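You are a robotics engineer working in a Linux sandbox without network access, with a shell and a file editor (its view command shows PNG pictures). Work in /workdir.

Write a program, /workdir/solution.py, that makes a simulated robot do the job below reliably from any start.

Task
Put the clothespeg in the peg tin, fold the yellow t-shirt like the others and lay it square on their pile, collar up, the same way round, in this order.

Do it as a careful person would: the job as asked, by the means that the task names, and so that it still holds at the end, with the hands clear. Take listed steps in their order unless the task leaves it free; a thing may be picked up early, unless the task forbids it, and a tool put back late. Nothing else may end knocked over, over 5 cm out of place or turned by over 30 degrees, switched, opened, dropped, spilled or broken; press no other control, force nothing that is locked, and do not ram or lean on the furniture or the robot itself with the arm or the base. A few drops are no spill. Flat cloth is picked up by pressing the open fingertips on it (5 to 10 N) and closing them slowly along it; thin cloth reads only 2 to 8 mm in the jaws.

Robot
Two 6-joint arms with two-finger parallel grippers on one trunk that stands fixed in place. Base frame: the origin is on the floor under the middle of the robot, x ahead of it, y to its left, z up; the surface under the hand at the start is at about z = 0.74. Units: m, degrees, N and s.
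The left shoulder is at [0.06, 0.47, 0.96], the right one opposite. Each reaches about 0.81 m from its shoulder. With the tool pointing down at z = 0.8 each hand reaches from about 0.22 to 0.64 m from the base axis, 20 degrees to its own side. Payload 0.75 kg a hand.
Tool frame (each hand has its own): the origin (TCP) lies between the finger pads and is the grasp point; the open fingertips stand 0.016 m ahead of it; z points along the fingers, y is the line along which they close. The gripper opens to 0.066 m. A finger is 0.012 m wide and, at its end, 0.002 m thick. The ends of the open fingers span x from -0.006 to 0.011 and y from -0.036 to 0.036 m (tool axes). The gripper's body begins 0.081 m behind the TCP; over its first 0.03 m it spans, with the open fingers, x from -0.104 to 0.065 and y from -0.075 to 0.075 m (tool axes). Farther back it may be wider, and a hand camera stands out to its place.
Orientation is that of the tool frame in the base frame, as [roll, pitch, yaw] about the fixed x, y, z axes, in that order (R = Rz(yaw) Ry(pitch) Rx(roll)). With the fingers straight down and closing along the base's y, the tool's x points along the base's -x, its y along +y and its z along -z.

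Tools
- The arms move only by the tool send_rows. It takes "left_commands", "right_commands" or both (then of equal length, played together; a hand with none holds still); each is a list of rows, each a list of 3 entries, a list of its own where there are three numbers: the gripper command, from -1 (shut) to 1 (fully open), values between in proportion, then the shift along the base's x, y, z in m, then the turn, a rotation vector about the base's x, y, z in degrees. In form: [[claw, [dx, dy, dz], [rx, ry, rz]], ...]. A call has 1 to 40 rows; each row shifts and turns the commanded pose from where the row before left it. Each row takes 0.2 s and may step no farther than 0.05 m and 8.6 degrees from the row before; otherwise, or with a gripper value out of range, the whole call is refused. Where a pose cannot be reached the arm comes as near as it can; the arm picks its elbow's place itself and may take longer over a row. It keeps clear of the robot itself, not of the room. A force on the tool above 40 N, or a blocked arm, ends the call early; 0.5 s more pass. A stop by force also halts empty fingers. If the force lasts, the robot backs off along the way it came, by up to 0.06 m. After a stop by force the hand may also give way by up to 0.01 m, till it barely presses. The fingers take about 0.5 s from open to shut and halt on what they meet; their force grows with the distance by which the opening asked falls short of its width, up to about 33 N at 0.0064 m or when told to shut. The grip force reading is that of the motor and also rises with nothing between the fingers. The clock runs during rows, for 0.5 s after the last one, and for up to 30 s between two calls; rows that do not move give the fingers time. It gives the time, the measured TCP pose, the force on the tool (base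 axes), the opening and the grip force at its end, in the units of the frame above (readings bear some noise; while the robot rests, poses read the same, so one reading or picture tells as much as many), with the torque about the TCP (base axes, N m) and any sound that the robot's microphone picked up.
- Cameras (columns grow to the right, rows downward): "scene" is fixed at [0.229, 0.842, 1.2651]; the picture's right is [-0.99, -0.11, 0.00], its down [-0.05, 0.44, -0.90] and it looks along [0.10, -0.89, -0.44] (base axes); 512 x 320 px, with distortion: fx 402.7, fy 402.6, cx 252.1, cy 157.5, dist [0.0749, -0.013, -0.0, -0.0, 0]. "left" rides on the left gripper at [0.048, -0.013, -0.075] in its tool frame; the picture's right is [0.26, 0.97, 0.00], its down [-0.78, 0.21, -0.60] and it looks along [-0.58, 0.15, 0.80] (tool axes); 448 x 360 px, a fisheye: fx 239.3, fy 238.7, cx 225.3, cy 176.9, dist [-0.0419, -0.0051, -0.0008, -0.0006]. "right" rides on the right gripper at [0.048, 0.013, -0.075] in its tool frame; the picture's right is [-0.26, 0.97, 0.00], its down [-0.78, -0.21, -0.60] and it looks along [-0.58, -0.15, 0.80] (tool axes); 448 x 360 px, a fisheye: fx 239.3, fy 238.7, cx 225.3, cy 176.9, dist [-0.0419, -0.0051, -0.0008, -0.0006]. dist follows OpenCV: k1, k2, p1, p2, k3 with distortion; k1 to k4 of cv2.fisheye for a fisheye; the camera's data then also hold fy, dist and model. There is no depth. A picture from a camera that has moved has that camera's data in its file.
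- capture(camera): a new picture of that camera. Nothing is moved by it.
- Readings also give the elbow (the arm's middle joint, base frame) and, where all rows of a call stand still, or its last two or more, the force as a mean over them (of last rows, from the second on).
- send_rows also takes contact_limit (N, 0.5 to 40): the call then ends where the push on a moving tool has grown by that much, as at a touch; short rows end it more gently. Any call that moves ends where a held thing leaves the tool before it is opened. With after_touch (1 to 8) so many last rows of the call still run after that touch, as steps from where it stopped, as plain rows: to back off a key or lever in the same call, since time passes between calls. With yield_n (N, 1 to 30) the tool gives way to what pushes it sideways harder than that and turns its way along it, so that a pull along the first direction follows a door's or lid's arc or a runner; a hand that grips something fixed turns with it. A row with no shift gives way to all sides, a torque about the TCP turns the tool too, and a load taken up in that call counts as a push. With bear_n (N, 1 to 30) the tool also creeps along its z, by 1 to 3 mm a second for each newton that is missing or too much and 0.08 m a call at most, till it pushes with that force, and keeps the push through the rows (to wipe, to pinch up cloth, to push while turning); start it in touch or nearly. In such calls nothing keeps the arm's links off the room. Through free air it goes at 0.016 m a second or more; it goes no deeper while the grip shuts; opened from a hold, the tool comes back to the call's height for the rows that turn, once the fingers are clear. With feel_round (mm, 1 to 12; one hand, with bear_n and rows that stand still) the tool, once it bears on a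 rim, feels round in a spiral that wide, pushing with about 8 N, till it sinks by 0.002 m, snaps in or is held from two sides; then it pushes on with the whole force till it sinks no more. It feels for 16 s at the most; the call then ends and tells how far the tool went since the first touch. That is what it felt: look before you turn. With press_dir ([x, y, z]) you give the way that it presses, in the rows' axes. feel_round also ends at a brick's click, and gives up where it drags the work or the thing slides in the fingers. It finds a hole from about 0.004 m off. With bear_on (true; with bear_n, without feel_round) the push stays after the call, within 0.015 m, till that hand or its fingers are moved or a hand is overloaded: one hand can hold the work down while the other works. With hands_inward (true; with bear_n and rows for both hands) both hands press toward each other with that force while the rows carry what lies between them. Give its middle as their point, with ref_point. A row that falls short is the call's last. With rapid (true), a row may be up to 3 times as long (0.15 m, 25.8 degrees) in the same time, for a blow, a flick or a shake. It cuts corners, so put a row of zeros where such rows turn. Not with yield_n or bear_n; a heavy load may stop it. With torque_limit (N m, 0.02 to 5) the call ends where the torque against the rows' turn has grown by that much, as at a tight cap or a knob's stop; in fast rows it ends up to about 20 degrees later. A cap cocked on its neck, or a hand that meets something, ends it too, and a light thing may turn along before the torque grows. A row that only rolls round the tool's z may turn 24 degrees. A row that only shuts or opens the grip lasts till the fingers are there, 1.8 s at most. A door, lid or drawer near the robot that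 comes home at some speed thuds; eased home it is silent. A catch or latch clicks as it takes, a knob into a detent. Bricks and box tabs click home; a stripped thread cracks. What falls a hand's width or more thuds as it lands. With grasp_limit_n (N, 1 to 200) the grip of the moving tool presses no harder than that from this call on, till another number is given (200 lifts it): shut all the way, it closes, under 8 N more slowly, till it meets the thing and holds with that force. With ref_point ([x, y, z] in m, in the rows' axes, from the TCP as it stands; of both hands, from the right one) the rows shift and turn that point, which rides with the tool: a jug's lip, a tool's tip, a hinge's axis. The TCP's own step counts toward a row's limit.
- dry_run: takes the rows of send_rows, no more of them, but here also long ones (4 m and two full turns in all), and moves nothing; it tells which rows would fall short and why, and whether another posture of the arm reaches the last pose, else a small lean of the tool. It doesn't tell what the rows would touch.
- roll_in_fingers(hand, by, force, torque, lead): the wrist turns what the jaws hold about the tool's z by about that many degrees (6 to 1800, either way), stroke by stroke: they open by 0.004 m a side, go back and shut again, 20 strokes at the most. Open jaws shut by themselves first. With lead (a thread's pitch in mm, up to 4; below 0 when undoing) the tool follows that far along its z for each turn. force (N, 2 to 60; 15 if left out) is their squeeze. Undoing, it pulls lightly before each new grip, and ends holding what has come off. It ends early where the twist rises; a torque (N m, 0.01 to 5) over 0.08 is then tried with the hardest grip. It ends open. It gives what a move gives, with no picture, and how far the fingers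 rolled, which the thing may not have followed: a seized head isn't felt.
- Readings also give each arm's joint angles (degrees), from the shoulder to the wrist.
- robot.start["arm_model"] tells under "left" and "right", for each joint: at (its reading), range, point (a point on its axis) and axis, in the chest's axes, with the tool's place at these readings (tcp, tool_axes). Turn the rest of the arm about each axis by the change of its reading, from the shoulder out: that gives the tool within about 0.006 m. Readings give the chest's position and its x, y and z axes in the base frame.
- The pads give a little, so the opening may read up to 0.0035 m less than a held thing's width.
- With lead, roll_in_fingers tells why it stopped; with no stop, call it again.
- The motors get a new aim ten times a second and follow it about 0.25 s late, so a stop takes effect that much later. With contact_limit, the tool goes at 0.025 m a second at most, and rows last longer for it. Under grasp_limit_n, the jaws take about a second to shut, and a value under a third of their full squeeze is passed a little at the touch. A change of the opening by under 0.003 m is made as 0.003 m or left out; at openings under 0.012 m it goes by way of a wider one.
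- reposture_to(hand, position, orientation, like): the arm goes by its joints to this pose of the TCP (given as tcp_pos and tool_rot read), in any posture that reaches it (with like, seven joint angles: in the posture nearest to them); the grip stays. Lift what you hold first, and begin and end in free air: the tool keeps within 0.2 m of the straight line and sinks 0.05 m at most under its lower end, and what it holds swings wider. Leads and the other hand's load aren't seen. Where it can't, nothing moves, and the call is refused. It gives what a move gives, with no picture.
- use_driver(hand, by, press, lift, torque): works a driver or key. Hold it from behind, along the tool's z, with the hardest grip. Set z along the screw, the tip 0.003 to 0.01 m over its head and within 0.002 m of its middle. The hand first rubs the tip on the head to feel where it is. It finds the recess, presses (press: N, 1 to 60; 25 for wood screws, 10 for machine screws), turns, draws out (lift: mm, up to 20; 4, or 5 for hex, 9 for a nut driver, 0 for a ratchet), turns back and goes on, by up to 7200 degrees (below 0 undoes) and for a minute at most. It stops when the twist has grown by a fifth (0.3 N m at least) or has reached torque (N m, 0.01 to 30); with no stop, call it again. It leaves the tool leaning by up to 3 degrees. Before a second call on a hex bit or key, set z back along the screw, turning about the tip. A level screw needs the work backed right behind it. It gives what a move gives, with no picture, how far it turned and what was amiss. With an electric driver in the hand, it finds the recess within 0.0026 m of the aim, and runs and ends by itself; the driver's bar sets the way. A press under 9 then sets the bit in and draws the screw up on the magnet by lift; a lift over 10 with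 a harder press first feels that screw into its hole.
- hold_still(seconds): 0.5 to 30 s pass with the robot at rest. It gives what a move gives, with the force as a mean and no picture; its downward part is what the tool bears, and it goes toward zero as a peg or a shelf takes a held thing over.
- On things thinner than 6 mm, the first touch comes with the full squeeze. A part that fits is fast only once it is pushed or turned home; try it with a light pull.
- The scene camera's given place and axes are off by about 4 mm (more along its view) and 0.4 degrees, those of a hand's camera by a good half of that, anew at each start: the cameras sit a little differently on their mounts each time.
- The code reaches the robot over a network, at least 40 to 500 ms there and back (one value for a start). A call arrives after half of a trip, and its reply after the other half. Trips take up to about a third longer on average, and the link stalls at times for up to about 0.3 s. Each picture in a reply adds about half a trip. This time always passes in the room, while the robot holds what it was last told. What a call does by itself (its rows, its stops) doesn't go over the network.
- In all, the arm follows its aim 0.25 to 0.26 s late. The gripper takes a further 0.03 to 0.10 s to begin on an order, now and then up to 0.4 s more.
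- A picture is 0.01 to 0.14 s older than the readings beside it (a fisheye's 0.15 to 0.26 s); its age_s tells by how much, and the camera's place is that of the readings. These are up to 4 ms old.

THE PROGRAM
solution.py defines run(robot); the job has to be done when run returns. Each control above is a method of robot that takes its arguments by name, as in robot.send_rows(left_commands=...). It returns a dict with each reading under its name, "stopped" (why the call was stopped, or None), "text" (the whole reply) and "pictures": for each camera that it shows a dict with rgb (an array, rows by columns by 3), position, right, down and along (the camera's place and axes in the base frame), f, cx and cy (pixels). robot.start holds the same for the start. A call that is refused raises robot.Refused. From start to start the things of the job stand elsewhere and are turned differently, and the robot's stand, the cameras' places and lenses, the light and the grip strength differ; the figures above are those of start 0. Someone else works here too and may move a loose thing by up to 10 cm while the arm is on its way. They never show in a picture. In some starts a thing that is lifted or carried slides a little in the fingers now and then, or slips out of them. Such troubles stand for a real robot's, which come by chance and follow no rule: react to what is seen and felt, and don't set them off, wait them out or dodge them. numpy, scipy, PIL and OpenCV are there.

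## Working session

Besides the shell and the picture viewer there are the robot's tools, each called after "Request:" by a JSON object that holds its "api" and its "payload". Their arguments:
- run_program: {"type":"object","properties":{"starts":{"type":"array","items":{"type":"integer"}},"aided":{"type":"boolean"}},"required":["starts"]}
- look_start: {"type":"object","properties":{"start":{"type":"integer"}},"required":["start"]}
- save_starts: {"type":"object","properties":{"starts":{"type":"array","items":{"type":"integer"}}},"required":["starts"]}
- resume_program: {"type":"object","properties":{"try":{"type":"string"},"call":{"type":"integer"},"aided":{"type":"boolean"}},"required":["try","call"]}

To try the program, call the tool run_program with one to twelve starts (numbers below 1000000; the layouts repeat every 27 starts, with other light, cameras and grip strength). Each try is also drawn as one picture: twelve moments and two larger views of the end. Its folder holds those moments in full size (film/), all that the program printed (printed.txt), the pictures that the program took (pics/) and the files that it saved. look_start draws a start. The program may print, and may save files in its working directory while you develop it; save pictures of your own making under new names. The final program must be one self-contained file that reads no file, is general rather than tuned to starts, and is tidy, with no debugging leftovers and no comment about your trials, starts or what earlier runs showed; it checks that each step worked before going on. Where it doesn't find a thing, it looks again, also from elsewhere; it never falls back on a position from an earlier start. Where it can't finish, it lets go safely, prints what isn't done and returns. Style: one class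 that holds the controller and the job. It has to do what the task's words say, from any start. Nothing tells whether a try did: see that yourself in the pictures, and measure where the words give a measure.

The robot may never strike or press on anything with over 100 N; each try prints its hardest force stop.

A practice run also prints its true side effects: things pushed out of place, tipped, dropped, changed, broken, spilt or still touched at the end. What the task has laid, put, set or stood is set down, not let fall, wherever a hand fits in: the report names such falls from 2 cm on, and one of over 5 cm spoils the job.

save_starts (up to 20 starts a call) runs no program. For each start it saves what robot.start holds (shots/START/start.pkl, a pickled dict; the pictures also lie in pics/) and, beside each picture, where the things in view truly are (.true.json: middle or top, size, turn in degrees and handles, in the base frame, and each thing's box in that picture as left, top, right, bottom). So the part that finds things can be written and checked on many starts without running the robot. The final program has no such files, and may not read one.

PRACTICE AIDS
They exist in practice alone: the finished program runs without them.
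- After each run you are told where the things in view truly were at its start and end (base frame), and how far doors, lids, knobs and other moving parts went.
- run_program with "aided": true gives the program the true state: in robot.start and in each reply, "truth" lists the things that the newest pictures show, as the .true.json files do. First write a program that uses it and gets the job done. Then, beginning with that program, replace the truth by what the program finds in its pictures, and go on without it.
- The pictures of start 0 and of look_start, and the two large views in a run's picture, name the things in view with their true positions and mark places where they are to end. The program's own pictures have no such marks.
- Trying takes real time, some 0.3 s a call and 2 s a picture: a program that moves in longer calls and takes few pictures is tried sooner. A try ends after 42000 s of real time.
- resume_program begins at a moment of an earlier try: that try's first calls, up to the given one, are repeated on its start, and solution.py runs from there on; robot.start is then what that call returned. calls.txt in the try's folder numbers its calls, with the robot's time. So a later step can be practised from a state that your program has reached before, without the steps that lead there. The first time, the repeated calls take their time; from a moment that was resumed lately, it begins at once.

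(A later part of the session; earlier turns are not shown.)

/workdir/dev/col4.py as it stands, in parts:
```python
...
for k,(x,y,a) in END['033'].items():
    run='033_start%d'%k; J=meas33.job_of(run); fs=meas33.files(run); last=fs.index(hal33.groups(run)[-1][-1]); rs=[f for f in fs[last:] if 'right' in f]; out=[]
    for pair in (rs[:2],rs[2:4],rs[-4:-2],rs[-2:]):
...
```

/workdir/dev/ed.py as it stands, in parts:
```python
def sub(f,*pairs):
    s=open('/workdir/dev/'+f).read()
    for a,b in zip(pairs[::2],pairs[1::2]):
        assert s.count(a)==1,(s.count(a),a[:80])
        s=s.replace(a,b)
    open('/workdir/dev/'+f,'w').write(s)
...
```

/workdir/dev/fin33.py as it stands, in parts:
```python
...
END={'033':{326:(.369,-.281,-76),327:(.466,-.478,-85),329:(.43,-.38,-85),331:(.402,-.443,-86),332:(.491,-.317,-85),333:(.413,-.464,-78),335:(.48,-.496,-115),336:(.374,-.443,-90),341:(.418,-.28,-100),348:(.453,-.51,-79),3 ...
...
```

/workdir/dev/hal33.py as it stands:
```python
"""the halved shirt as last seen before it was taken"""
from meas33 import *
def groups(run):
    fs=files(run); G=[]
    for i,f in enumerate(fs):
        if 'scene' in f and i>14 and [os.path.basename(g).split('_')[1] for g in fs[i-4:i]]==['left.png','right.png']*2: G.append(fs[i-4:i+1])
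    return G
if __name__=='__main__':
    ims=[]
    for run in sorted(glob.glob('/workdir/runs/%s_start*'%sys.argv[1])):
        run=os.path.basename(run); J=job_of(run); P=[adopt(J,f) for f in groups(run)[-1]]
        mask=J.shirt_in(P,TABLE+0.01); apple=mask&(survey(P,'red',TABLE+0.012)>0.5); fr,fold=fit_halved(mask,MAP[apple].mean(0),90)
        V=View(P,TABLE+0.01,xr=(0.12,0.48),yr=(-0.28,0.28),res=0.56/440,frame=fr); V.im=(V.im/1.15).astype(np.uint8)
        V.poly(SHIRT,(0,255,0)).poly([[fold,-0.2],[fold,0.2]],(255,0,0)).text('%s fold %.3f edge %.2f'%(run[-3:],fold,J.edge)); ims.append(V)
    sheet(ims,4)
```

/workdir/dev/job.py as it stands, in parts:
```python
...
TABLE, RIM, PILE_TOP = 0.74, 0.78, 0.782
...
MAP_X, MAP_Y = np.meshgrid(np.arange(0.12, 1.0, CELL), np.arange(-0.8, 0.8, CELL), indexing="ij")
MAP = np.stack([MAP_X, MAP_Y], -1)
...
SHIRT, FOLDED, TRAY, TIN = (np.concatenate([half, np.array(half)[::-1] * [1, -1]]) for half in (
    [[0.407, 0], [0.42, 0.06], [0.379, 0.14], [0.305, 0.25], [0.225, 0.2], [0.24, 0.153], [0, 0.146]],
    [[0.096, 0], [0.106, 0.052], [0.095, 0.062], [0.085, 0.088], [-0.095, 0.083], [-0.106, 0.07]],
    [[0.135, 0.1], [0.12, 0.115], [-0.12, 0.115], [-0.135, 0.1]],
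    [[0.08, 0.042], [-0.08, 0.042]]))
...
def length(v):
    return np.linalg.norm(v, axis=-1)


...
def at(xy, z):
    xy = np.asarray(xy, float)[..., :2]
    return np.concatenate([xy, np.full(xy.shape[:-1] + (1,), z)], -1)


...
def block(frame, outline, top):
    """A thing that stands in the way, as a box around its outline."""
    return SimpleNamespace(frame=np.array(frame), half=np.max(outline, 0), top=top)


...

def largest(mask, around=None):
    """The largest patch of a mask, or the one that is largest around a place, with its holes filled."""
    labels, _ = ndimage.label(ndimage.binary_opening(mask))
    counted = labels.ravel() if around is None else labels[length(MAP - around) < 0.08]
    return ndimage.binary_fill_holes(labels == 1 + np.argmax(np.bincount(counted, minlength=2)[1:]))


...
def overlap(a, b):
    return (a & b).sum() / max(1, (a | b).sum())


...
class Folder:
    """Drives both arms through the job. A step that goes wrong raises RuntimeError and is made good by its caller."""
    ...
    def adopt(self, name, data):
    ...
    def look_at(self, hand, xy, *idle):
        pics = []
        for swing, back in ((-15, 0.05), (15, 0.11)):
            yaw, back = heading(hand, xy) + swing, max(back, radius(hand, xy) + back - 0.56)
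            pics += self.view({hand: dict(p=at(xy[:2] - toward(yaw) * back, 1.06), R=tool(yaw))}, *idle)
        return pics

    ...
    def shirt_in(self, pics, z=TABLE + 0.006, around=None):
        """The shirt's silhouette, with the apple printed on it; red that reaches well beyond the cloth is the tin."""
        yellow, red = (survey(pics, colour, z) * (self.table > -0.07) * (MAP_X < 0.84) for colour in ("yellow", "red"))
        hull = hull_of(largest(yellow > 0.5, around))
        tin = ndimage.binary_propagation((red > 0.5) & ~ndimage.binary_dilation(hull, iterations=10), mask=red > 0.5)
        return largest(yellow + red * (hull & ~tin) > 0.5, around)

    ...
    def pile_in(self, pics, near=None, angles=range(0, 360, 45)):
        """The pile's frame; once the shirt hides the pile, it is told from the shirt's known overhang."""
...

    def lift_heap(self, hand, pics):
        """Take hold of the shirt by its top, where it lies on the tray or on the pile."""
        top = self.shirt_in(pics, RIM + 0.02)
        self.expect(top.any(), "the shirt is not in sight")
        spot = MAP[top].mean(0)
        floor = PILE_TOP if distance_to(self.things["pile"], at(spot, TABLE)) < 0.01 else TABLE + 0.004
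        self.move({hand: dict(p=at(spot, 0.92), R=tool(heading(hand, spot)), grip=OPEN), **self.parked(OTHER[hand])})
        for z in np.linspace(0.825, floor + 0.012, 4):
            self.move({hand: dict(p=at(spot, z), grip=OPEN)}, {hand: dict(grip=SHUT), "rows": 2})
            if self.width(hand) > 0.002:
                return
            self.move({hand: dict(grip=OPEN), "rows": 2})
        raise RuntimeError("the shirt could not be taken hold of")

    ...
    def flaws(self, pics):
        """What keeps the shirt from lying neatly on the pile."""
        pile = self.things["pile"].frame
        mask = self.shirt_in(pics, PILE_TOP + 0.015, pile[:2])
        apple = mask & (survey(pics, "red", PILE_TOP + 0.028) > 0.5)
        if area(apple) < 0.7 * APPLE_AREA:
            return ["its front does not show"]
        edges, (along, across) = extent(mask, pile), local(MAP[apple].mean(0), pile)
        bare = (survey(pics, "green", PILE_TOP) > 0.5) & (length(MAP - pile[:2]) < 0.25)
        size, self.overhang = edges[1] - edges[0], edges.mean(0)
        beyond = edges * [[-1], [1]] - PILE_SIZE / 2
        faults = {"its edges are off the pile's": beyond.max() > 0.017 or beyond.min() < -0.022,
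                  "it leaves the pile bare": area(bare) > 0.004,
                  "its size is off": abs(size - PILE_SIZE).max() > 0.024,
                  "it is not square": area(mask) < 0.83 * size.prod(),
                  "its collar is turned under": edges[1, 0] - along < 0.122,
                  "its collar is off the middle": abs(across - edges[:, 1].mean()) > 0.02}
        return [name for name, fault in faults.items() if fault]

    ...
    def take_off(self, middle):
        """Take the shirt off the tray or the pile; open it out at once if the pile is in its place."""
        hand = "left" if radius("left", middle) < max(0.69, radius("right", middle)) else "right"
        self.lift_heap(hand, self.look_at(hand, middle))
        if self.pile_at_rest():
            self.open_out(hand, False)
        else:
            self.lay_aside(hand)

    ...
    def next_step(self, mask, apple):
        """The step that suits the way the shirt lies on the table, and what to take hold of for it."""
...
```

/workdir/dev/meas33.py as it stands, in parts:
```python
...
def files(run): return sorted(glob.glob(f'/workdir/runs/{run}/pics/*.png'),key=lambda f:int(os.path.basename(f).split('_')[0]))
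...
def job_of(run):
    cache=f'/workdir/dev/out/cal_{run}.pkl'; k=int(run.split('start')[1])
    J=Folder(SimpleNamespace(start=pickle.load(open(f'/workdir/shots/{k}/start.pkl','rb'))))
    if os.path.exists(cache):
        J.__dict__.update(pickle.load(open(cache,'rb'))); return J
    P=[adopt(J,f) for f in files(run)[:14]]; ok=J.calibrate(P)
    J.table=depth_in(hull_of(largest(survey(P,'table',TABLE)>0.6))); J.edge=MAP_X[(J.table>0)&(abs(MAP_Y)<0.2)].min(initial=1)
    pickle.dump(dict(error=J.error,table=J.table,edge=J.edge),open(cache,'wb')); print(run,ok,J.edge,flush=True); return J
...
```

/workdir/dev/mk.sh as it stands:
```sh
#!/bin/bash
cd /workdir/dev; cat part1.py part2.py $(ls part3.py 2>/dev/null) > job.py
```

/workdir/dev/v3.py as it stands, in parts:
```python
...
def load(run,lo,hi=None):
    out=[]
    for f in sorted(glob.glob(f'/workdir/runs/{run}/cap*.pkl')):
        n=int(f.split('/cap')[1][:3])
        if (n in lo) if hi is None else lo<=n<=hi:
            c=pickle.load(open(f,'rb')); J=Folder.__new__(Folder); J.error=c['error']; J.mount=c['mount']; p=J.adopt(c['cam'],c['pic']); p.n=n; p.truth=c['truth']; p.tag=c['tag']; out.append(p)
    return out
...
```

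View /workdir/dev/out/m.png

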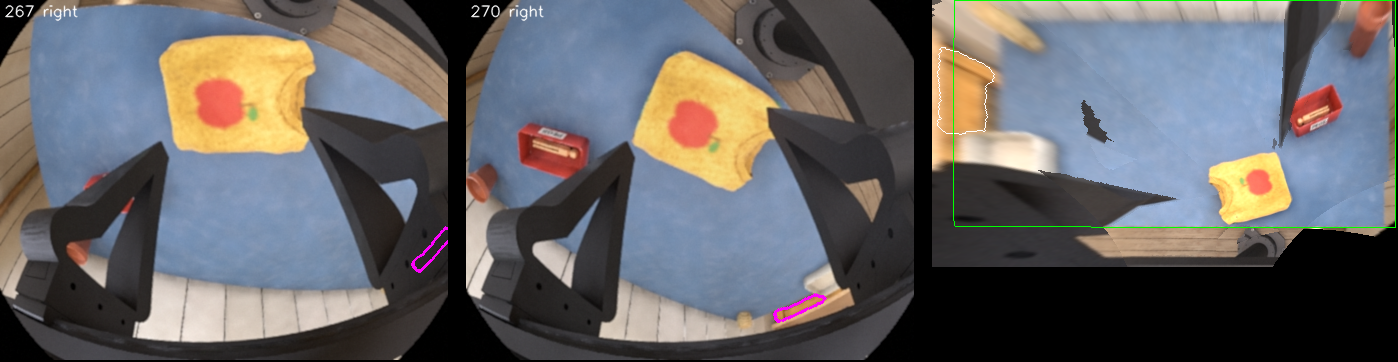

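```bash
cd /workdir/dev; python - <<'E'
from ed import *
def where(s): return [p for p in ('part1.py','part2.py','part3.py') if s in open(p).read()][0]
sub(where('def largest'),'''    counted = labels.ravel() if around is None else labels[length(MAP - around) < 0.08]
    return ndimage.binary_fill_holes(labels == 1 + np.argmax(np.bincount(counted, minlength=2)[1:]))
''','''    weights = None if around is None else 1e-5 + (length(MAP - around) < 0.08).ravel()
    return ndimage.binary_fill_holes(labels == 1 + np.argmax(np.bincount(labels.ravel(), weights, 2)[1:]))
''')
sub(where('def lift_heap'),'def lift_heap(self, hand, pics):','def lift_heap(self, hand, middle):','top = self.shirt_in(pics, RIM + 0.02)','top = self.shirt_in(self.look_at(hand, middle), RIM + 0.02, middle[:2])')
sub(where('self.lift_heap(hand, self.look_at'),'self.lift_heap(hand, self.look_at(hand, middle))','self.lift_heap(hand, middle)')
sub(where('its collar is turned under'),'"its collar is turned under": edges[1, 0] - along < 0.122,','"its collar is folded over": edges[1, 0] - along < 0.131,')
E
./mk.sh; cat > reg34.py <<'E'
"""old against new on batch 033's pictures"""
from col import *
import hal33,meas33,importlib.util
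from fin33 import END
sp=importlib.util.spec_from_file_location('old','out/job_033.py'); old=importlib.util.module_from_spec(sp); sp.loader.exec_module(old)
assert not largest(np.zeros(MAP_X.shape,bool)).any() and not largest(np.zeros(MAP_X.shape,bool),np.array([.4,0])).any()
for k,(x,y,a) in END['033'].items():
    run='033_start%d'%k; J=meas33.job_of(run); fs=meas33.files(run); G=hal33.groups(run); fr=np.r_[x,y,a+90]
    P=[meas33.adopt(J,f) for f in [f for f in fs if 'right' in f][-2:]]; J.things={'pile':block(fr,FOLDED,PILE_TOP)}; J.overhang=None
    fl=J.flaws(P); f=J.pile_in(P,fr[:2],fr[2]+np.array([-20,0,20])); J.things['pile'].frame=f; fl2=J.flaws(P)
    g=[g for g in G if int(g[0].split('/')[-1][:3])>60][0]; i=fs.index(g[-1]); Q=[meas33.adopt(J,f) for f in g]; mid=at(MAP[J.shirt_in(Q,RIM)].mean(0),TABLE)
    L=[meas33.adopt(J,f) for f in fs[i+1:i+3]]; same=overlap(J.shirt_in(L,RIM+0.02,mid[:2]),old.Folder.shirt_in(J,L,RIM+0.02))
    print(k,fl,fl2,'heap',[p.name for p in L],mid[:2].round(2),'same %.2f'%same,flush=True)
r=[r for r in R if r['run']=='033_start335' and r['n']==239][0]; s=[r for r in R if r['run']=='033_start327' and r['n']==225][0]; t=[r for r in R if r['run']=='033_start332' and r['n']==313][0]
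for q in (r,s,t):
    J=meas33.job_of(q['run']); J.layings=1; print(q['run'],J.next_step(q['m'],q['ap'])[0].__name__)
E
python reg34.py; python -m pyflakes job.py 2>&1 | head; awk 'length>120' job.py | wc -l; cp job.py ../solution.py; cp job.py out/job_034.py
```

```text
326 ["its edges are off the pile's"] [] heap ['right', 'right'] [0.41 0.5 ] same 0.00
327 [] [] heap ['left', 'left'] [0.55 0.47] same 1.00
329 [] [] heap ['left', 'left'] [0.4  0.46] same 1.00
331 [] [] heap ['left', 'left'] [0.46 0.51] same 1.00
332 [] [] heap ['left', 'left'] [0.58 0.62] same 1.00
333 [] [] heap ['left', 'left'] [0.43 0.47] same 1.00
335 ['its collar is folded over'] ['its collar is folded over'] heap ['left', 'left'] [0.54 0.47] same 1.00
336 [] [] heap ['left', 'left'] [0.41 0.47] same 1.00
341 [] [] heap ['left', 'left'] [0.43 0.62] same 1.00
348 [] [] heap ['left', 'left'] [0.4  0.38] same 1.00
349 [] [] heap ['left', 'left'] [0.4  0.56] same 1.00
350 [] [] heap ['left', 'left'] [0.42 0.47] same 1.00
033_start335 lay_flat
033_start327 lay_flat
033_start332 halve
python3.13: No module named pyflakes
0
```

Request:
{"api": "run_program", "payload": {"starts": [351,352,354,355,361,362,364,366,367,369,370,373]}}

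```text
start 351: the program ran to its end; ended at 700 s after 376 calls; force stops 0; side effects: none; picture: runs/035_start351/film.png
truly, at the start (base frame, m): clothespeg middle [0.305, 0.135, 0.748], turned 12.0 degrees; yellow t-shirt middle [0.44, 0.342, 0.777], its own corners (two of the hem, then the upper outer ends) [[0.42, 0.326, 0.745], [0.442, 0.374, 0.746], [0.43, 0.432, 0.745], [0.476, 0.283, 0.745]], the middle of its top edge [0.444, 0.368, 0.813], 18% lying open; washing tray middle [0.439, 0.35, 0.76], turned -106.0 degrees; folded green t-shirt middle [0.425, -0.335, 0.771], turned -91.0 degrees; folded blue t-shirt middle [0.435, -0.344, 0.75], turned -93.0 degrees
truly, at the end (base frame, m): clothespeg middle [0.694, -0.304, 0.752], turned 81.0 degrees; yellow t-shirt middle [0.411, -0.32, 0.795], its own corners (two of the hem, then the upper outer ends) [[0.505, -0.252, 0.783], [0.453, -0.276, 0.783], [0.437, -0.301, 0.783], [0.432, -0.352, 0.792]], the middle of its top edge [0.529, -0.329, 0.783], 28% lying open; folded green t-shirt middle [0.421, -0.328, 0.771], turned -91.0 degrees; washing tray middle [0.437, 0.355, 0.76], turned -106.0 degrees; folded blue t-shirt middle [0.427, -0.326, 0.75], turned -91.0 degrees
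Done.

start 352: the program ran to its end; ended at 597 s after 391 calls; force stops 0; side effects: none; picture: runs/035_start352/film.png
truly, at the start (base frame, m): clothespeg middle [0.393, 0.107, 0.748], turned -1.0 degrees; wash tin top [0.726, -0.403, 0.744], turned -92.0 degrees; yellow t-shirt middle [0.497, 0.321, 0.777], its own corners (two of the hem, then the upper outer ends) [[0.485, 0.299, 0.745], [0.486, 0.351, 0.746], [0.45, 0.399, 0.745], [0.554, 0.282, 0.745]], the middle of its top edge [0.49, 0.346, 0.813], 18% lying open; washing tray middle [0.492, 0.328, 0.76], turned -82.0 degrees
truly, at the end (base frame, m): clothespeg middle [0.745, -0.399, 0.752], turned 86.0 degrees; wash tin top [0.718, -0.404, 0.744], turned -93.0 degrees; yellow t-shirt middle [0.438, -0.426, 0.795], its own corners (two of the hem, then the upper outer ends) [[0.534, -0.398, 0.783], [0.506, -0.424, 0.783], [0.468, -0.394, 0.783], [0.452, -0.46, 0.791]], the middle of its top edge [0.54, -0.448, 0.786], 26% lying open; folded green t-shirt middle [0.448, -0.428, 0.771], turned -104.0 degrees; folded blue t-shirt middle [0.453, -0.433, 0.75], turned -108.0 degrees; washing tray middle [0.492, 0.333, 0.76], turned -82.0 degrees
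Done.

start 354: the program ran to its end; ended at 759 s after 474 calls; force stops 1, the hardest at 40 N; side effects: none; picture: runs/035_start354/film.png
truly, at the start (base frame, m): clothespeg middle [0.438, 0.059, 0.748], turned 22.0 degrees; wash tin top [0.711, -0.341, 0.744], turned -73.0 degrees; yellow t-shirt middle [0.555, 0.271, 0.777], its own corners (two of the hem, then the upper outer ends) [[0.538, 0.251, 0.745], [0.549, 0.302, 0.746], [0.524, 0.356, 0.745], [0.603, 0.222, 0.745]], the middle of its top edge [0.552, 0.297, 0.813], 18% lying open; washing tray middle [0.551, 0.279, 0.76], turned -93.0 degrees; folded green t-shirt middle [0.466, -0.482, 0.771], turned -87.0 degrees
truly, at the end (base frame, m): clothespeg middle [0.718, -0.334, 0.752], turned -74.0 degrees; wash tin top [0.703, -0.343, 0.744], turned -72.0 degrees; yellow t-shirt middle [0.456, -0.489, 0.794], its own corners (two of the hem, then the upper outer ends) [[0.547, -0.433, 0.786], [0.53, -0.495, 0.786], [0.477, -0.456, 0.782], [0.483, -0.522, 0.791]], the middle of its top edge [0.566, -0.463, 0.783], 29% lying open; folded green t-shirt middle [0.466, -0.492, 0.771], turned -80.0 degrees; folded blue t-shirt middle [0.473, -0.484, 0.75], turned -83.0 degrees; washing tray middle [0.548, 0.281, 0.76], turned -93.0 degrees
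Shirt: stopped in row 4 (right hand): the force on the tool passed its limit at 40 N (the readings are from after the stop); the commanded pose is now the measured one
Done.

start 355: the program ran to its end; ended at 550 s after 385 calls; force stops 0; side effects: none; picture: runs/035_start355/film.png
truly, at the start (base frame, m): clothespeg middle [0.457, 0.054, 0.748], turned 123.0 degrees; yellow t-shirt middle [0.482, 0.303, 0.777], its own corners (two of the hem, then the upper outer ends) [[0.468, 0.282, 0.745], [0.471, 0.334, 0.746], [0.439, 0.384, 0.745], [0.536, 0.262, 0.745]], the middle of its top edge [0.476, 0.329, 0.813], 18% lying open; washing tray middle [0.477, 0.311, 0.76], turned -85.0 degrees; folded green t-shirt middle [0.42, -0.416, 0.771], turned -90.0 degrees
truly, at the end (base frame, m): clothespeg middle [0.649, -0.36, 0.752], turned -110.0 degrees; wash tin top [0.647, -0.363, 0.744], turned -107.0 degrees; yellow t-shirt middle [0.402, -0.43, 0.795], its own corners (two of the hem, then the upper outer ends) [[0.488, -0.386, 0.783], [0.45, -0.42, 0.787], [0.431, -0.379, 0.782], [0.431, -0.466, 0.793]], the middle of its top edge [0.52, -0.42, 0.783], 27% lying open; folded green t-shirt middle [0.417, -0.435, 0.771], turned -85.0 degrees; folded blue t-shirt middle [0.425, -0.431, 0.75], turned -87.0 degrees; washing tray middle [0.473, 0.312, 0.76], turned -85.0 degrees; peg tin middle [0.647, -0.363, 0.762], turned -107.0 degrees
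Done.

start 361: the program ran to its end; ended at 345 s after 218 calls; force stops 0; side effects: wash tin is still touched; picture: runs/035_start361/film.png
truly, at the start (base frame, m): clothespeg middle [0.457, 0.04, 0.748], turned -100.0 degrees; wash tin top [0.733, -0.38, 0.744], turned -68.0 degrees; yellow t-shirt middle [0.439, 0.326, 0.777], its own corners (two of the hem, then the upper outer ends) [[0.422, 0.307, 0.745], [0.434, 0.358, 0.746], [0.409, 0.412, 0.745], [0.486, 0.276, 0.745]], the middle of its top edge [0.437, 0.352, 0.813], 18% lying open; washing tray middle [0.435, 0.334, 0.76], turned -94.0 degrees; folded green t-shirt middle [0.478, -0.308, 0.771], turned -58.0 degrees; folded blue t-shirt middle [0.49, -0.312, 0.75], turned -61.0 degrees
truly, at the end (base frame, m): clothespeg middle [0.346, -0.399, 1.013], turned 36.0 degrees; wash tin top [0.35, -0.436, 1.026], turned 36.0 degrees; yellow t-shirt middle [0.439, 0.326, 0.777], its own corners (two of the hem, then the upper outer ends) [[0.422, 0.307, 0.745], [0.434, 0.358, 0.746], [0.409, 0.412, 0.745], [0.486, 0.276, 0.745]], the middle of its top edge [0.437, 0.352, 0.813], 18% lying open; peg tin middle [0.349, -0.426, 1.042], turned 36.0 degrees; folded green t-shirt middle [0.478, -0.308, 0.771], turned -58.0 degrees; washing tray middle [0.435, 0.334, 0.76], turned -94.0 degrees; folded blue t-shirt middle [0.49, -0.312, 0.75], turned -61.0 degrees
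Peg: the peg is not in sight
Peg: the peg is not in sight
Peg: the peg is not in sight
Peg: the peg is not in sight
Peg: the peg is not in sight
Peg: the peg is not in sight
Peg: the peg is not in sight
Peg: the peg is not in sight
Trouble: the peg could not be brought into the tin
Not done: the peg is not in the tin; the tray was not moved aside; the shirt is not folded neatly on the pile

start 362: the program ran to its end; ended at 473 s after 307 calls; force stops 0; side effects: none; picture: runs/035_start362/film.png
truly, at the start (base frame, m): clothespeg middle [0.442, 0.042, 0.748], turned 144.0 degrees; yellow t-shirt middle [0.547, 0.285, 0.777], its own corners (two of the hem, then the upper outer ends) [[0.536, 0.262, 0.745], [0.534, 0.315, 0.746], [0.496, 0.361, 0.745], [0.606, 0.25, 0.745]], the middle of its top edge [0.539, 0.31, 0.813], 18% lying open; washing tray middle [0.542, 0.292, 0.76], turned -79.0 degrees; folded green t-shirt middle [0.477, -0.485, 0.771], turned -98.0 degrees; folded blue t-shirt middle [0.485, -0.5, 0.75], turned -101.0 degrees
truly, at the end (base frame, m): clothespeg middle [0.726, -0.43, 0.752], turned -99.0 degrees; yellow t-shirt middle [0.476, -0.492, 0.794], its own corners (two of the hem, then the upper outer ends) [[0.571, -0.439, 0.788], [0.493, -0.479, 0.788], [0.532, -0.461, 0.783], [0.509, -0.524, 0.795]], the middle of its top edge [0.605, -0.497, 0.783], 30% lying open; folded green t-shirt middle [0.491, -0.497, 0.771], turned -93.0 degrees; folded blue t-shirt middle [0.498, -0.498, 0.75], turned -95.0 degrees; washing tray middle [0.542, 0.298, 0.76], turned -79.0 degrees
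Done.

start 364: the program ran to its end; ended at 570 s after 367 calls; force stops 0; side effects: none; picture: runs/035_start364/film.png
truly, at the start (base frame, m): clothespeg middle [0.33, 0.165, 0.748], turned 141.0 degrees; yellow t-shirt middle [0.435, 0.387, 0.777], its own corners (two of the hem, then the upper outer ends) [[0.422, 0.364, 0.745], [0.423, 0.417, 0.746], [0.387, 0.464, 0.745], [0.492, 0.348, 0.745]], the middle of its top edge [0.427, 0.412, 0.813], 18% lying open; washing tray middle [0.429, 0.394, 0.76], turned -82.0 degrees
truly, at the end (base frame, m): clothespeg middle [0.646, -0.262, 0.752], turned 113.0 degrees; yellow t-shirt middle [0.367, -0.397, 0.795], its own corners (two of the hem, then the upper outer ends) [[0.442, -0.368, 0.789], [0.436, -0.394, 0.788], [0.381, -0.366, 0.782], [0.412, -0.433, 0.791]], the middle of its top edge [0.474, -0.365, 0.783], 27% lying open; folded green t-shirt middle [0.377, -0.395, 0.771], turned -73.0 degrees; folded blue t-shirt middle [0.383, -0.389, 0.75], turned -75.0 degrees; washing tray middle [0.422, 0.397, 0.76], turned -82.0 degrees; peg tin middle [0.643, -0.267, 0.762], turned -66.0 degrees
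Peg: stopped in row 5 (right hand): the held thing left the tool; the commanded pose is now the measured one
Done.

start 366: the program ran to its end; ended at 435 s after 272 calls; force stops 0; side effects: none; picture: runs/035_start366/film.png
truly, at the start (base frame, m): clothespeg middle [0.357, 0.058, 0.748], turned -176.0 degrees; yellow t-shirt middle [0.484, 0.319, 0.777], its own corners (two of the hem, then the upper outer ends) [[0.474, 0.296, 0.745], [0.47, 0.348, 0.746], [0.431, 0.393, 0.745], [0.544, 0.285, 0.745]], the middle of its top edge [0.475, 0.344, 0.813], 18% lying open; washing tray middle [0.479, 0.326, 0.76], turned -77.0 degrees; folded green t-shirt middle [0.434, -0.314, 0.771], turned -79.0 degrees; folded blue t-shirt middle [0.447, -0.314, 0.75], turned -81.0 degrees
truly, at the end (base frame, m): clothespeg middle [0.696, -0.393, 0.752], turned -106.0 degrees; yellow t-shirt middle [0.423, -0.327, 0.795], its own corners (two of the hem, then the upper outer ends) [[0.492, -0.28, 0.788], [0.49, -0.328, 0.787], [0.474, -0.29, 0.783], [0.447, -0.361, 0.797]], the middle of its top edge [0.518, -0.313, 0.788], 27% lying open; folded green t-shirt middle [0.428, -0.327, 0.771], turned -81.0 degrees; folded blue t-shirt middle [0.436, -0.32, 0.75], turned -84.0 degrees; washing tray middle [0.474, 0.33, 0.76], turned -77.0 degrees
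Done.

start 367: the program ran to its end; ended at 892 s after 571 calls; force stops 0; side effects: none; picture: runs/035_start367/film.png
truly, at the start (base frame, m): clothespeg middle [0.345, 0.0, 0.748], turned 116.0 degrees; wash tin top [0.687, -0.381, 0.744], turned -107.0 degrees; yellow t-shirt middle [0.447, 0.271, 0.777], its own corners (two of the hem, then the upper outer ends) [[0.427, 0.255, 0.745], [0.447, 0.303, 0.746], [0.433, 0.361, 0.745], [0.485, 0.214, 0.745]], the middle of its top edge [0.449, 0.298, 0.813], 18% lying open; washing tray middle [0.445, 0.28, 0.76], turned -104.0 degrees; folded green t-shirt middle [0.408, -0.451, 0.771], turned -77.0 degrees; folded blue t-shirt middle [0.421, -0.45, 0.75], turned -80.0 degrees
truly, at the end (base frame, m): clothespeg middle [0.699, -0.385, 0.752], turned 71.0 degrees; wash tin top [0.685, -0.382, 0.744], turned -107.0 degrees; yellow t-shirt middle [0.374, -0.443, 0.794], its own corners (two of the hem, then the upper outer ends) [[0.472, -0.423, 0.783], [0.439, -0.432, 0.783], [0.383, -0.399, 0.783], [0.402, -0.481, 0.794]], the middle of its top edge [0.489, -0.424, 0.785], 28% lying open; folded green t-shirt middle [0.39, -0.444, 0.771], turned -81.0 degrees; folded blue t-shirt middle [0.399, -0.433, 0.75], turned -81.0 degrees; washing tray middle [0.438, 0.286, 0.76], turned -103.0 degrees
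Done.

start 369: the program ran to its end; ended at 501 s after 311 calls; force stops 0; side effects: none; picture: runs/035_start369/film.png
truly, at the start (base frame, m): clothespeg middle [0.396, 0.183, 0.748], turned 160.0 degrees; yellow t-shirt middle [0.407, 0.399, 0.777], its own corners (two of the hem, then the upper outer ends) [[0.394, 0.377, 0.745], [0.396, 0.429, 0.746], [0.362, 0.478, 0.745], [0.462, 0.359, 0.745]], the middle of its top edge [0.4, 0.424, 0.813], 18% lying open; washing tray middle [0.402, 0.406, 0.76], turned -84.0 degrees; folded green t-shirt middle [0.391, -0.338, 0.771], turned -104.0 degrees; folded blue t-shirt middle [0.399, -0.35, 0.75], turned -107.0 degrees
truly, at the end (base frame, m): clothespeg middle [0.692, -0.238, 0.752], turned -91.0 degrees; yellow t-shirt middle [0.365, -0.326, 0.794], its own corners (two of the hem, then the upper outer ends) [[0.444, -0.35, 0.786], [0.426, -0.344, 0.789], [0.394, -0.302, 0.783], [0.362, -0.375, 0.795]], the middle of its top edge [0.474, -0.357, 0.783], 27% lying open; folded green t-shirt middle [0.375, -0.33, 0.771], turned -107.0 degrees; washing tray middle [0.391, 0.412, 0.76], turned -84.0 degrees; folded blue t-shirt middle [0.378, -0.335, 0.75], turned -110.0 degrees
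Peg: the grasp missed the peg
Done.

start 370: the program ran to its end; ended at 821 s after 491 calls; force stops 0; side effects: none; picture: runs/035_start370/film.png
truly, at the start (base frame, m): clothespeg middle [0.391, 0.093, 0.748], turned -67.0 degrees; wash tin top [0.686, -0.432, 0.744], turned -94.0 degrees; yellow t-shirt middle [0.465, 0.314, 0.777], its own corners (two of the hem, then the upper outer ends) [[0.449, 0.293, 0.745], [0.458, 0.345, 0.746], [0.431, 0.398, 0.745], [0.515, 0.267, 0.745]], the middle of its top edge [0.462, 0.34, 0.813], 18% lying open; washing tray middle [0.461, 0.321, 0.76], turned -91.0 degrees; folded green t-shirt middle [0.432, -0.345, 0.771], turned -74.0 degrees; folded blue t-shirt middle [0.445, -0.344, 0.75], turned -77.0 degrees
truly, at the end (base frame, m): clothespeg middle [0.692, -0.436, 0.752], turned 86.0 degrees; wash tin top [0.684, -0.432, 0.744], turned -94.0 degrees; yellow t-shirt middle [0.435, -0.332, 0.795], its own corners (two of the hem, then the upper outer ends) [[0.495, -0.265, 0.783], [0.502, -0.308, 0.791], [0.456, -0.29, 0.787], [0.476, -0.346, 0.791]], the middle of its top edge [0.542, -0.283, 0.783], 28% lying open; folded green t-shirt middle [0.444, -0.33, 0.771], turned -67.0 degrees; folded blue t-shirt middle [0.451, -0.329, 0.75], turned -70.0 degrees; washing tray middle [0.459, 0.325, 0.76], turned -91.0 degrees; peg tin middle [0.684, -0.432, 0.762], turned -94.0 degrees
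Done.

start 373: the program ran to its end; ended at 663 s after 367 calls; force stops 0; side effects: none; picture: runs/035_start373/film.png
truly, at the start (base frame, m): clothespeg middle [0.49, 0.171, 0.748], turned -165.0 degrees; wash tin top [0.668, -0.352, 0.744], turned -121.0 degrees; yellow t-shirt middle [0.449, 0.358, 0.777], its own corners (two of the hem, then the upper outer ends) [[0.431, 0.34, 0.745], [0.445, 0.39, 0.746], [0.423, 0.446, 0.745], [0.494, 0.306, 0.745]], the middle of its top edge [0.448, 0.385, 0.813], 18% lying open; washing tray middle [0.446, 0.367, 0.76], turned -97.0 degrees; folded green t-shirt middle [0.412, -0.233, 0.771], turned -88.0 degrees; folded blue t-shirt middle [0.424, -0.239, 0.75], turned -90.0 degrees
truly, at the end (base frame, m): clothespeg middle [0.67, -0.355, 0.752], turned -122.0 degrees; wash tin top [0.667, -0.352, 0.744], turned -121.0 degrees; yellow t-shirt middle [0.417, -0.246, 0.794], its own corners (two of the hem, then the upper outer ends) [[0.436, -0.172, 0.795], [0.457, -0.209, 0.788], [0.431, -0.228, 0.782], [0.458, -0.263, 0.795]], the middle of its top edge [0.527, -0.223, 0.783], 28% lying open; washing tray middle [0.442, 0.373, 0.76], turned -97.0 degrees; folded green t-shirt middle [0.428, -0.245, 0.771], turned -77.0 degrees; folded blue t-shirt middle [0.435, -0.236, 0.75], turned -79.0 degrees; peg tin middle [0.667, -0.352, 0.762], turned -121.0 degrees
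Done.
```

```bash
cd /workdir; sed -n 18,62p runs/035_start361/calls.txt | tr '\n' ';'; echo; ls runs/035_start361/pics | grep png | head -45 | tr '\n' ' '
```

```text
18 22.2 s capture;19 22.5 s capture;20 22.7 s capture;21 37.2 s send_rows;22 37.4 s capture;23 39.1 s send_rows;24 39.2 s capture;25 46.3 s send_rows;26 46.5 s capture;27 48.9 s send_rows;28 50.7 s send_rows;29 54.0 s send_rows;30 55.4 s send_rows;31 57.7 s send_rows;32 60.4 s send_rows;33 60.5 s capture;34 60.7 s capture;35 62.3 s send_rows;36 62.4 s capture;37 62.7 s capture;38 63.0 s capture;39 65.2 s send_rows;40 65.4 s capture;41 67.2 s send_rows;42 67.3 s capture;43 73.5 s send_rows;44 73.6 s capture;45 76.3 s send_rows;46 78.4 s send_rows;47 81.9 s send_rows;48 83.1 s send_rows;49 85.8 s send_rows;50 88.5 s send_rows;51 88.6 s capture;52 90.4 s send_rows;53 90.5 s capture;54 98.4 s send_rows;55 100.7 s send_rows;56 100.8 s capture;57 101.1 s capture;58 104.4 s send_rows;59 104.6 s capture;60 104.8 s capture;61 108.8 s send_rows;62 108.9 s capture;
000_left.png 000_right.png 000_scene.png 007_left.png 008_right.png 011_left.png 012_right.png 014_left.png 015_right.png 018_left.png 019_right.png 021_left.png 022_right.png 023_scene.png 026_right.png 028_right.png 031_left.png 040_left.png 041_right.png 043_left.png 044_right.png 045_scene.png 047_right.png 049_right.png 052_right.png 061_right.png 063_right.png 067_left.png 068_right.png 071_left.png 072_right.png 074_left.png 075_right.png 078_left.png 079_right.png 081_left.png 082_right.png 083_scene.png 085_right.png 087_right.png 091_left.png 092_right.png 094_left.png 095_right.png 098_left.png 
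```

View /workdir/runs/035_start361/film.png

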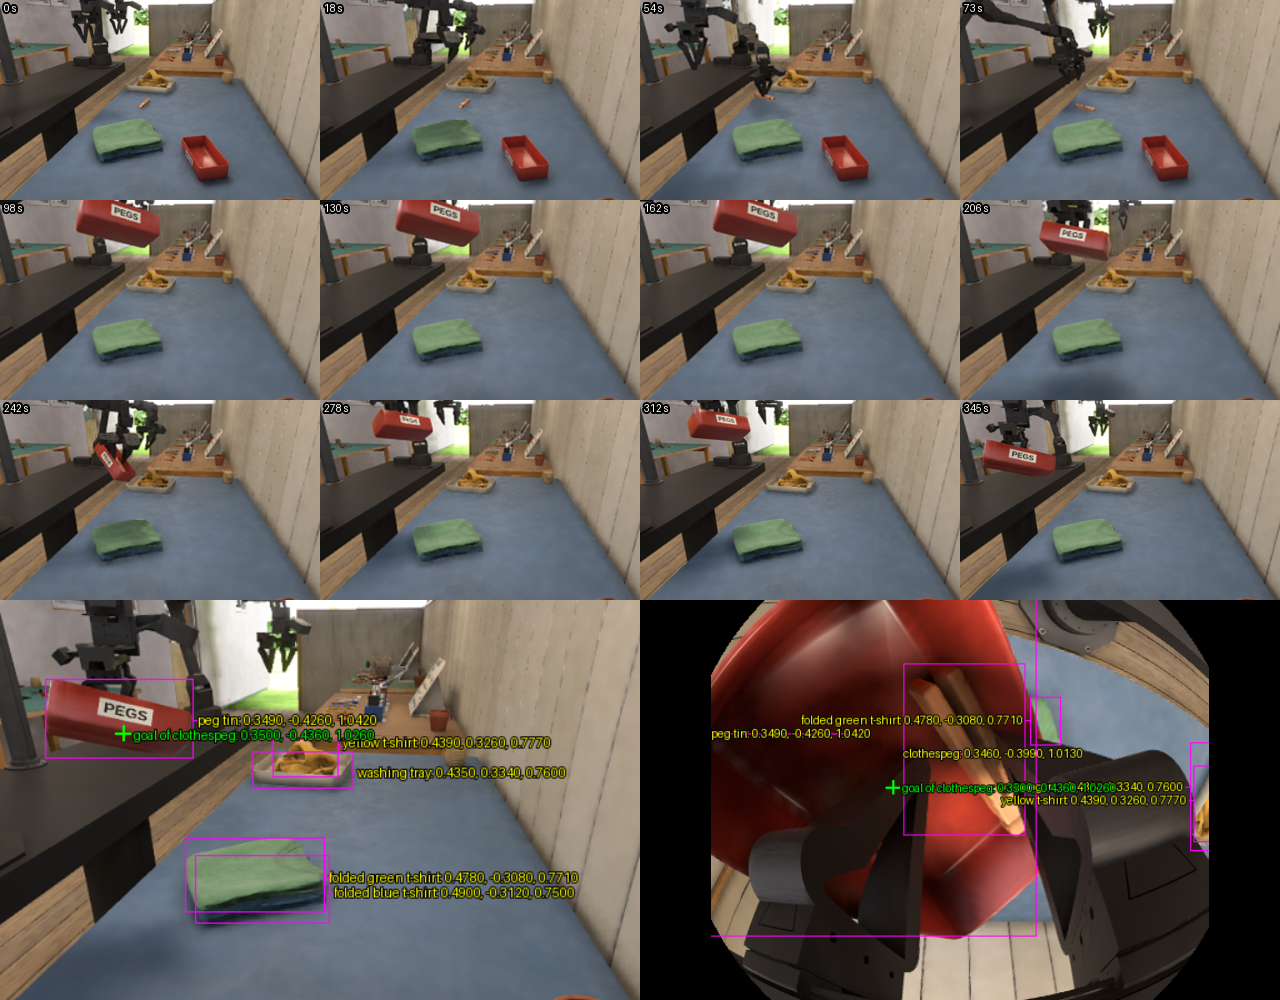

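Request:
{"api": "save_starts", "payload": {"starts": [351,352,354,355,361,362,364,366,367,369,370,373]}}

```text
shots/351: start.pkl, pics/000_scene.true.json, pics/000_right.true.json, pics/000_left.true.json
shots/352: start.pkl, pics/000_scene.true.json, pics/000_right.true.json, pics/000_left.true.json
shots/354: start.pkl, pics/000_scene.true.json, pics/000_right.true.json, pics/000_left.true.json
shots/355: start.pkl, pics/000_scene.true.json, pics/000_right.true.json, pics/000_left.true.json
shots/361: start.pkl, pics/000_scene.true.json, pics/000_right.true.json, pics/000_left.true.json
shots/362: start.pkl, pics/000_scene.true.json, pics/000_right.true.json, pics/000_left.true.json
shots/364: start.pkl, pics/000_scene.true.json, pics/000_right.true.json, pics/000_left.true.json
shots/366: start.pkl, pics/000_scene.true.json, pics/000_right.true.json, pics/000_left.true.json
shots/367: start.pkl, pics/000_scene.true.json, pics/000_right.true.json, pics/000_left.true.json
shots/369: start.pkl, pics/000_scene.true.json, pics/000_right.true.json, pics/000_left.true.json
shots/370: start.pkl, pics/000_scene.true.json, pics/000_right.true.json, pics/000_left.true.json
shots/373: start.pkl, pics/000_scene.true.json, pics/000_right.true.json, pics/000_left.true.json
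```

```bash
cd /workdir/dev; export OMP_NUM_THREADS=1 OPENBLAS_NUM_THREADS=1; (python meas33.py 035 > out/m35.txt 2>&1 &); python - <<'E'
import cv2,numpy as np
d='/workdir/runs/035_start361/pics/'
ims=[cv2.imread(d+f+'.png') for f in ('049_right','052_right','061_right','063_right','074_left','078_left')]
top=np.vstack([np.hstack(ims[:3]),np.hstack(ims[3:])])
import glob
fs=sorted(glob.glob('/workdir/runs/035_start361/film/*.png')); a=[cv2.resize(cv2.imread(fs[i]),(672,420)) for i in (7,8)]
cv2.imwrite('out/m.png',np.vstack([top,np.hstack(a)]))
E
cat ../shots/361/pics/000_scene.true.json | python -c "
import json,sys
for t in json.load(sys.stdin)['things']:
    if 'tin' in t['name'] or 'peg' in t['name']: print(t)"
```

```text
{'name': 'clothespeg', 'centre': [0.457, 0.04, 0.748], 'size': [0.111, 0.016, 0.016], 'yaw': -100.0, 'tilt': 0, 'foot_top_z': [0.74, 0.756], 'box': [222, 158, 241, 174]}
{'name': 'wash tin', 'top': [0.733, -0.38, 0.744], 'size': [0.154, 0.079], 'yaw': -68.0}
```

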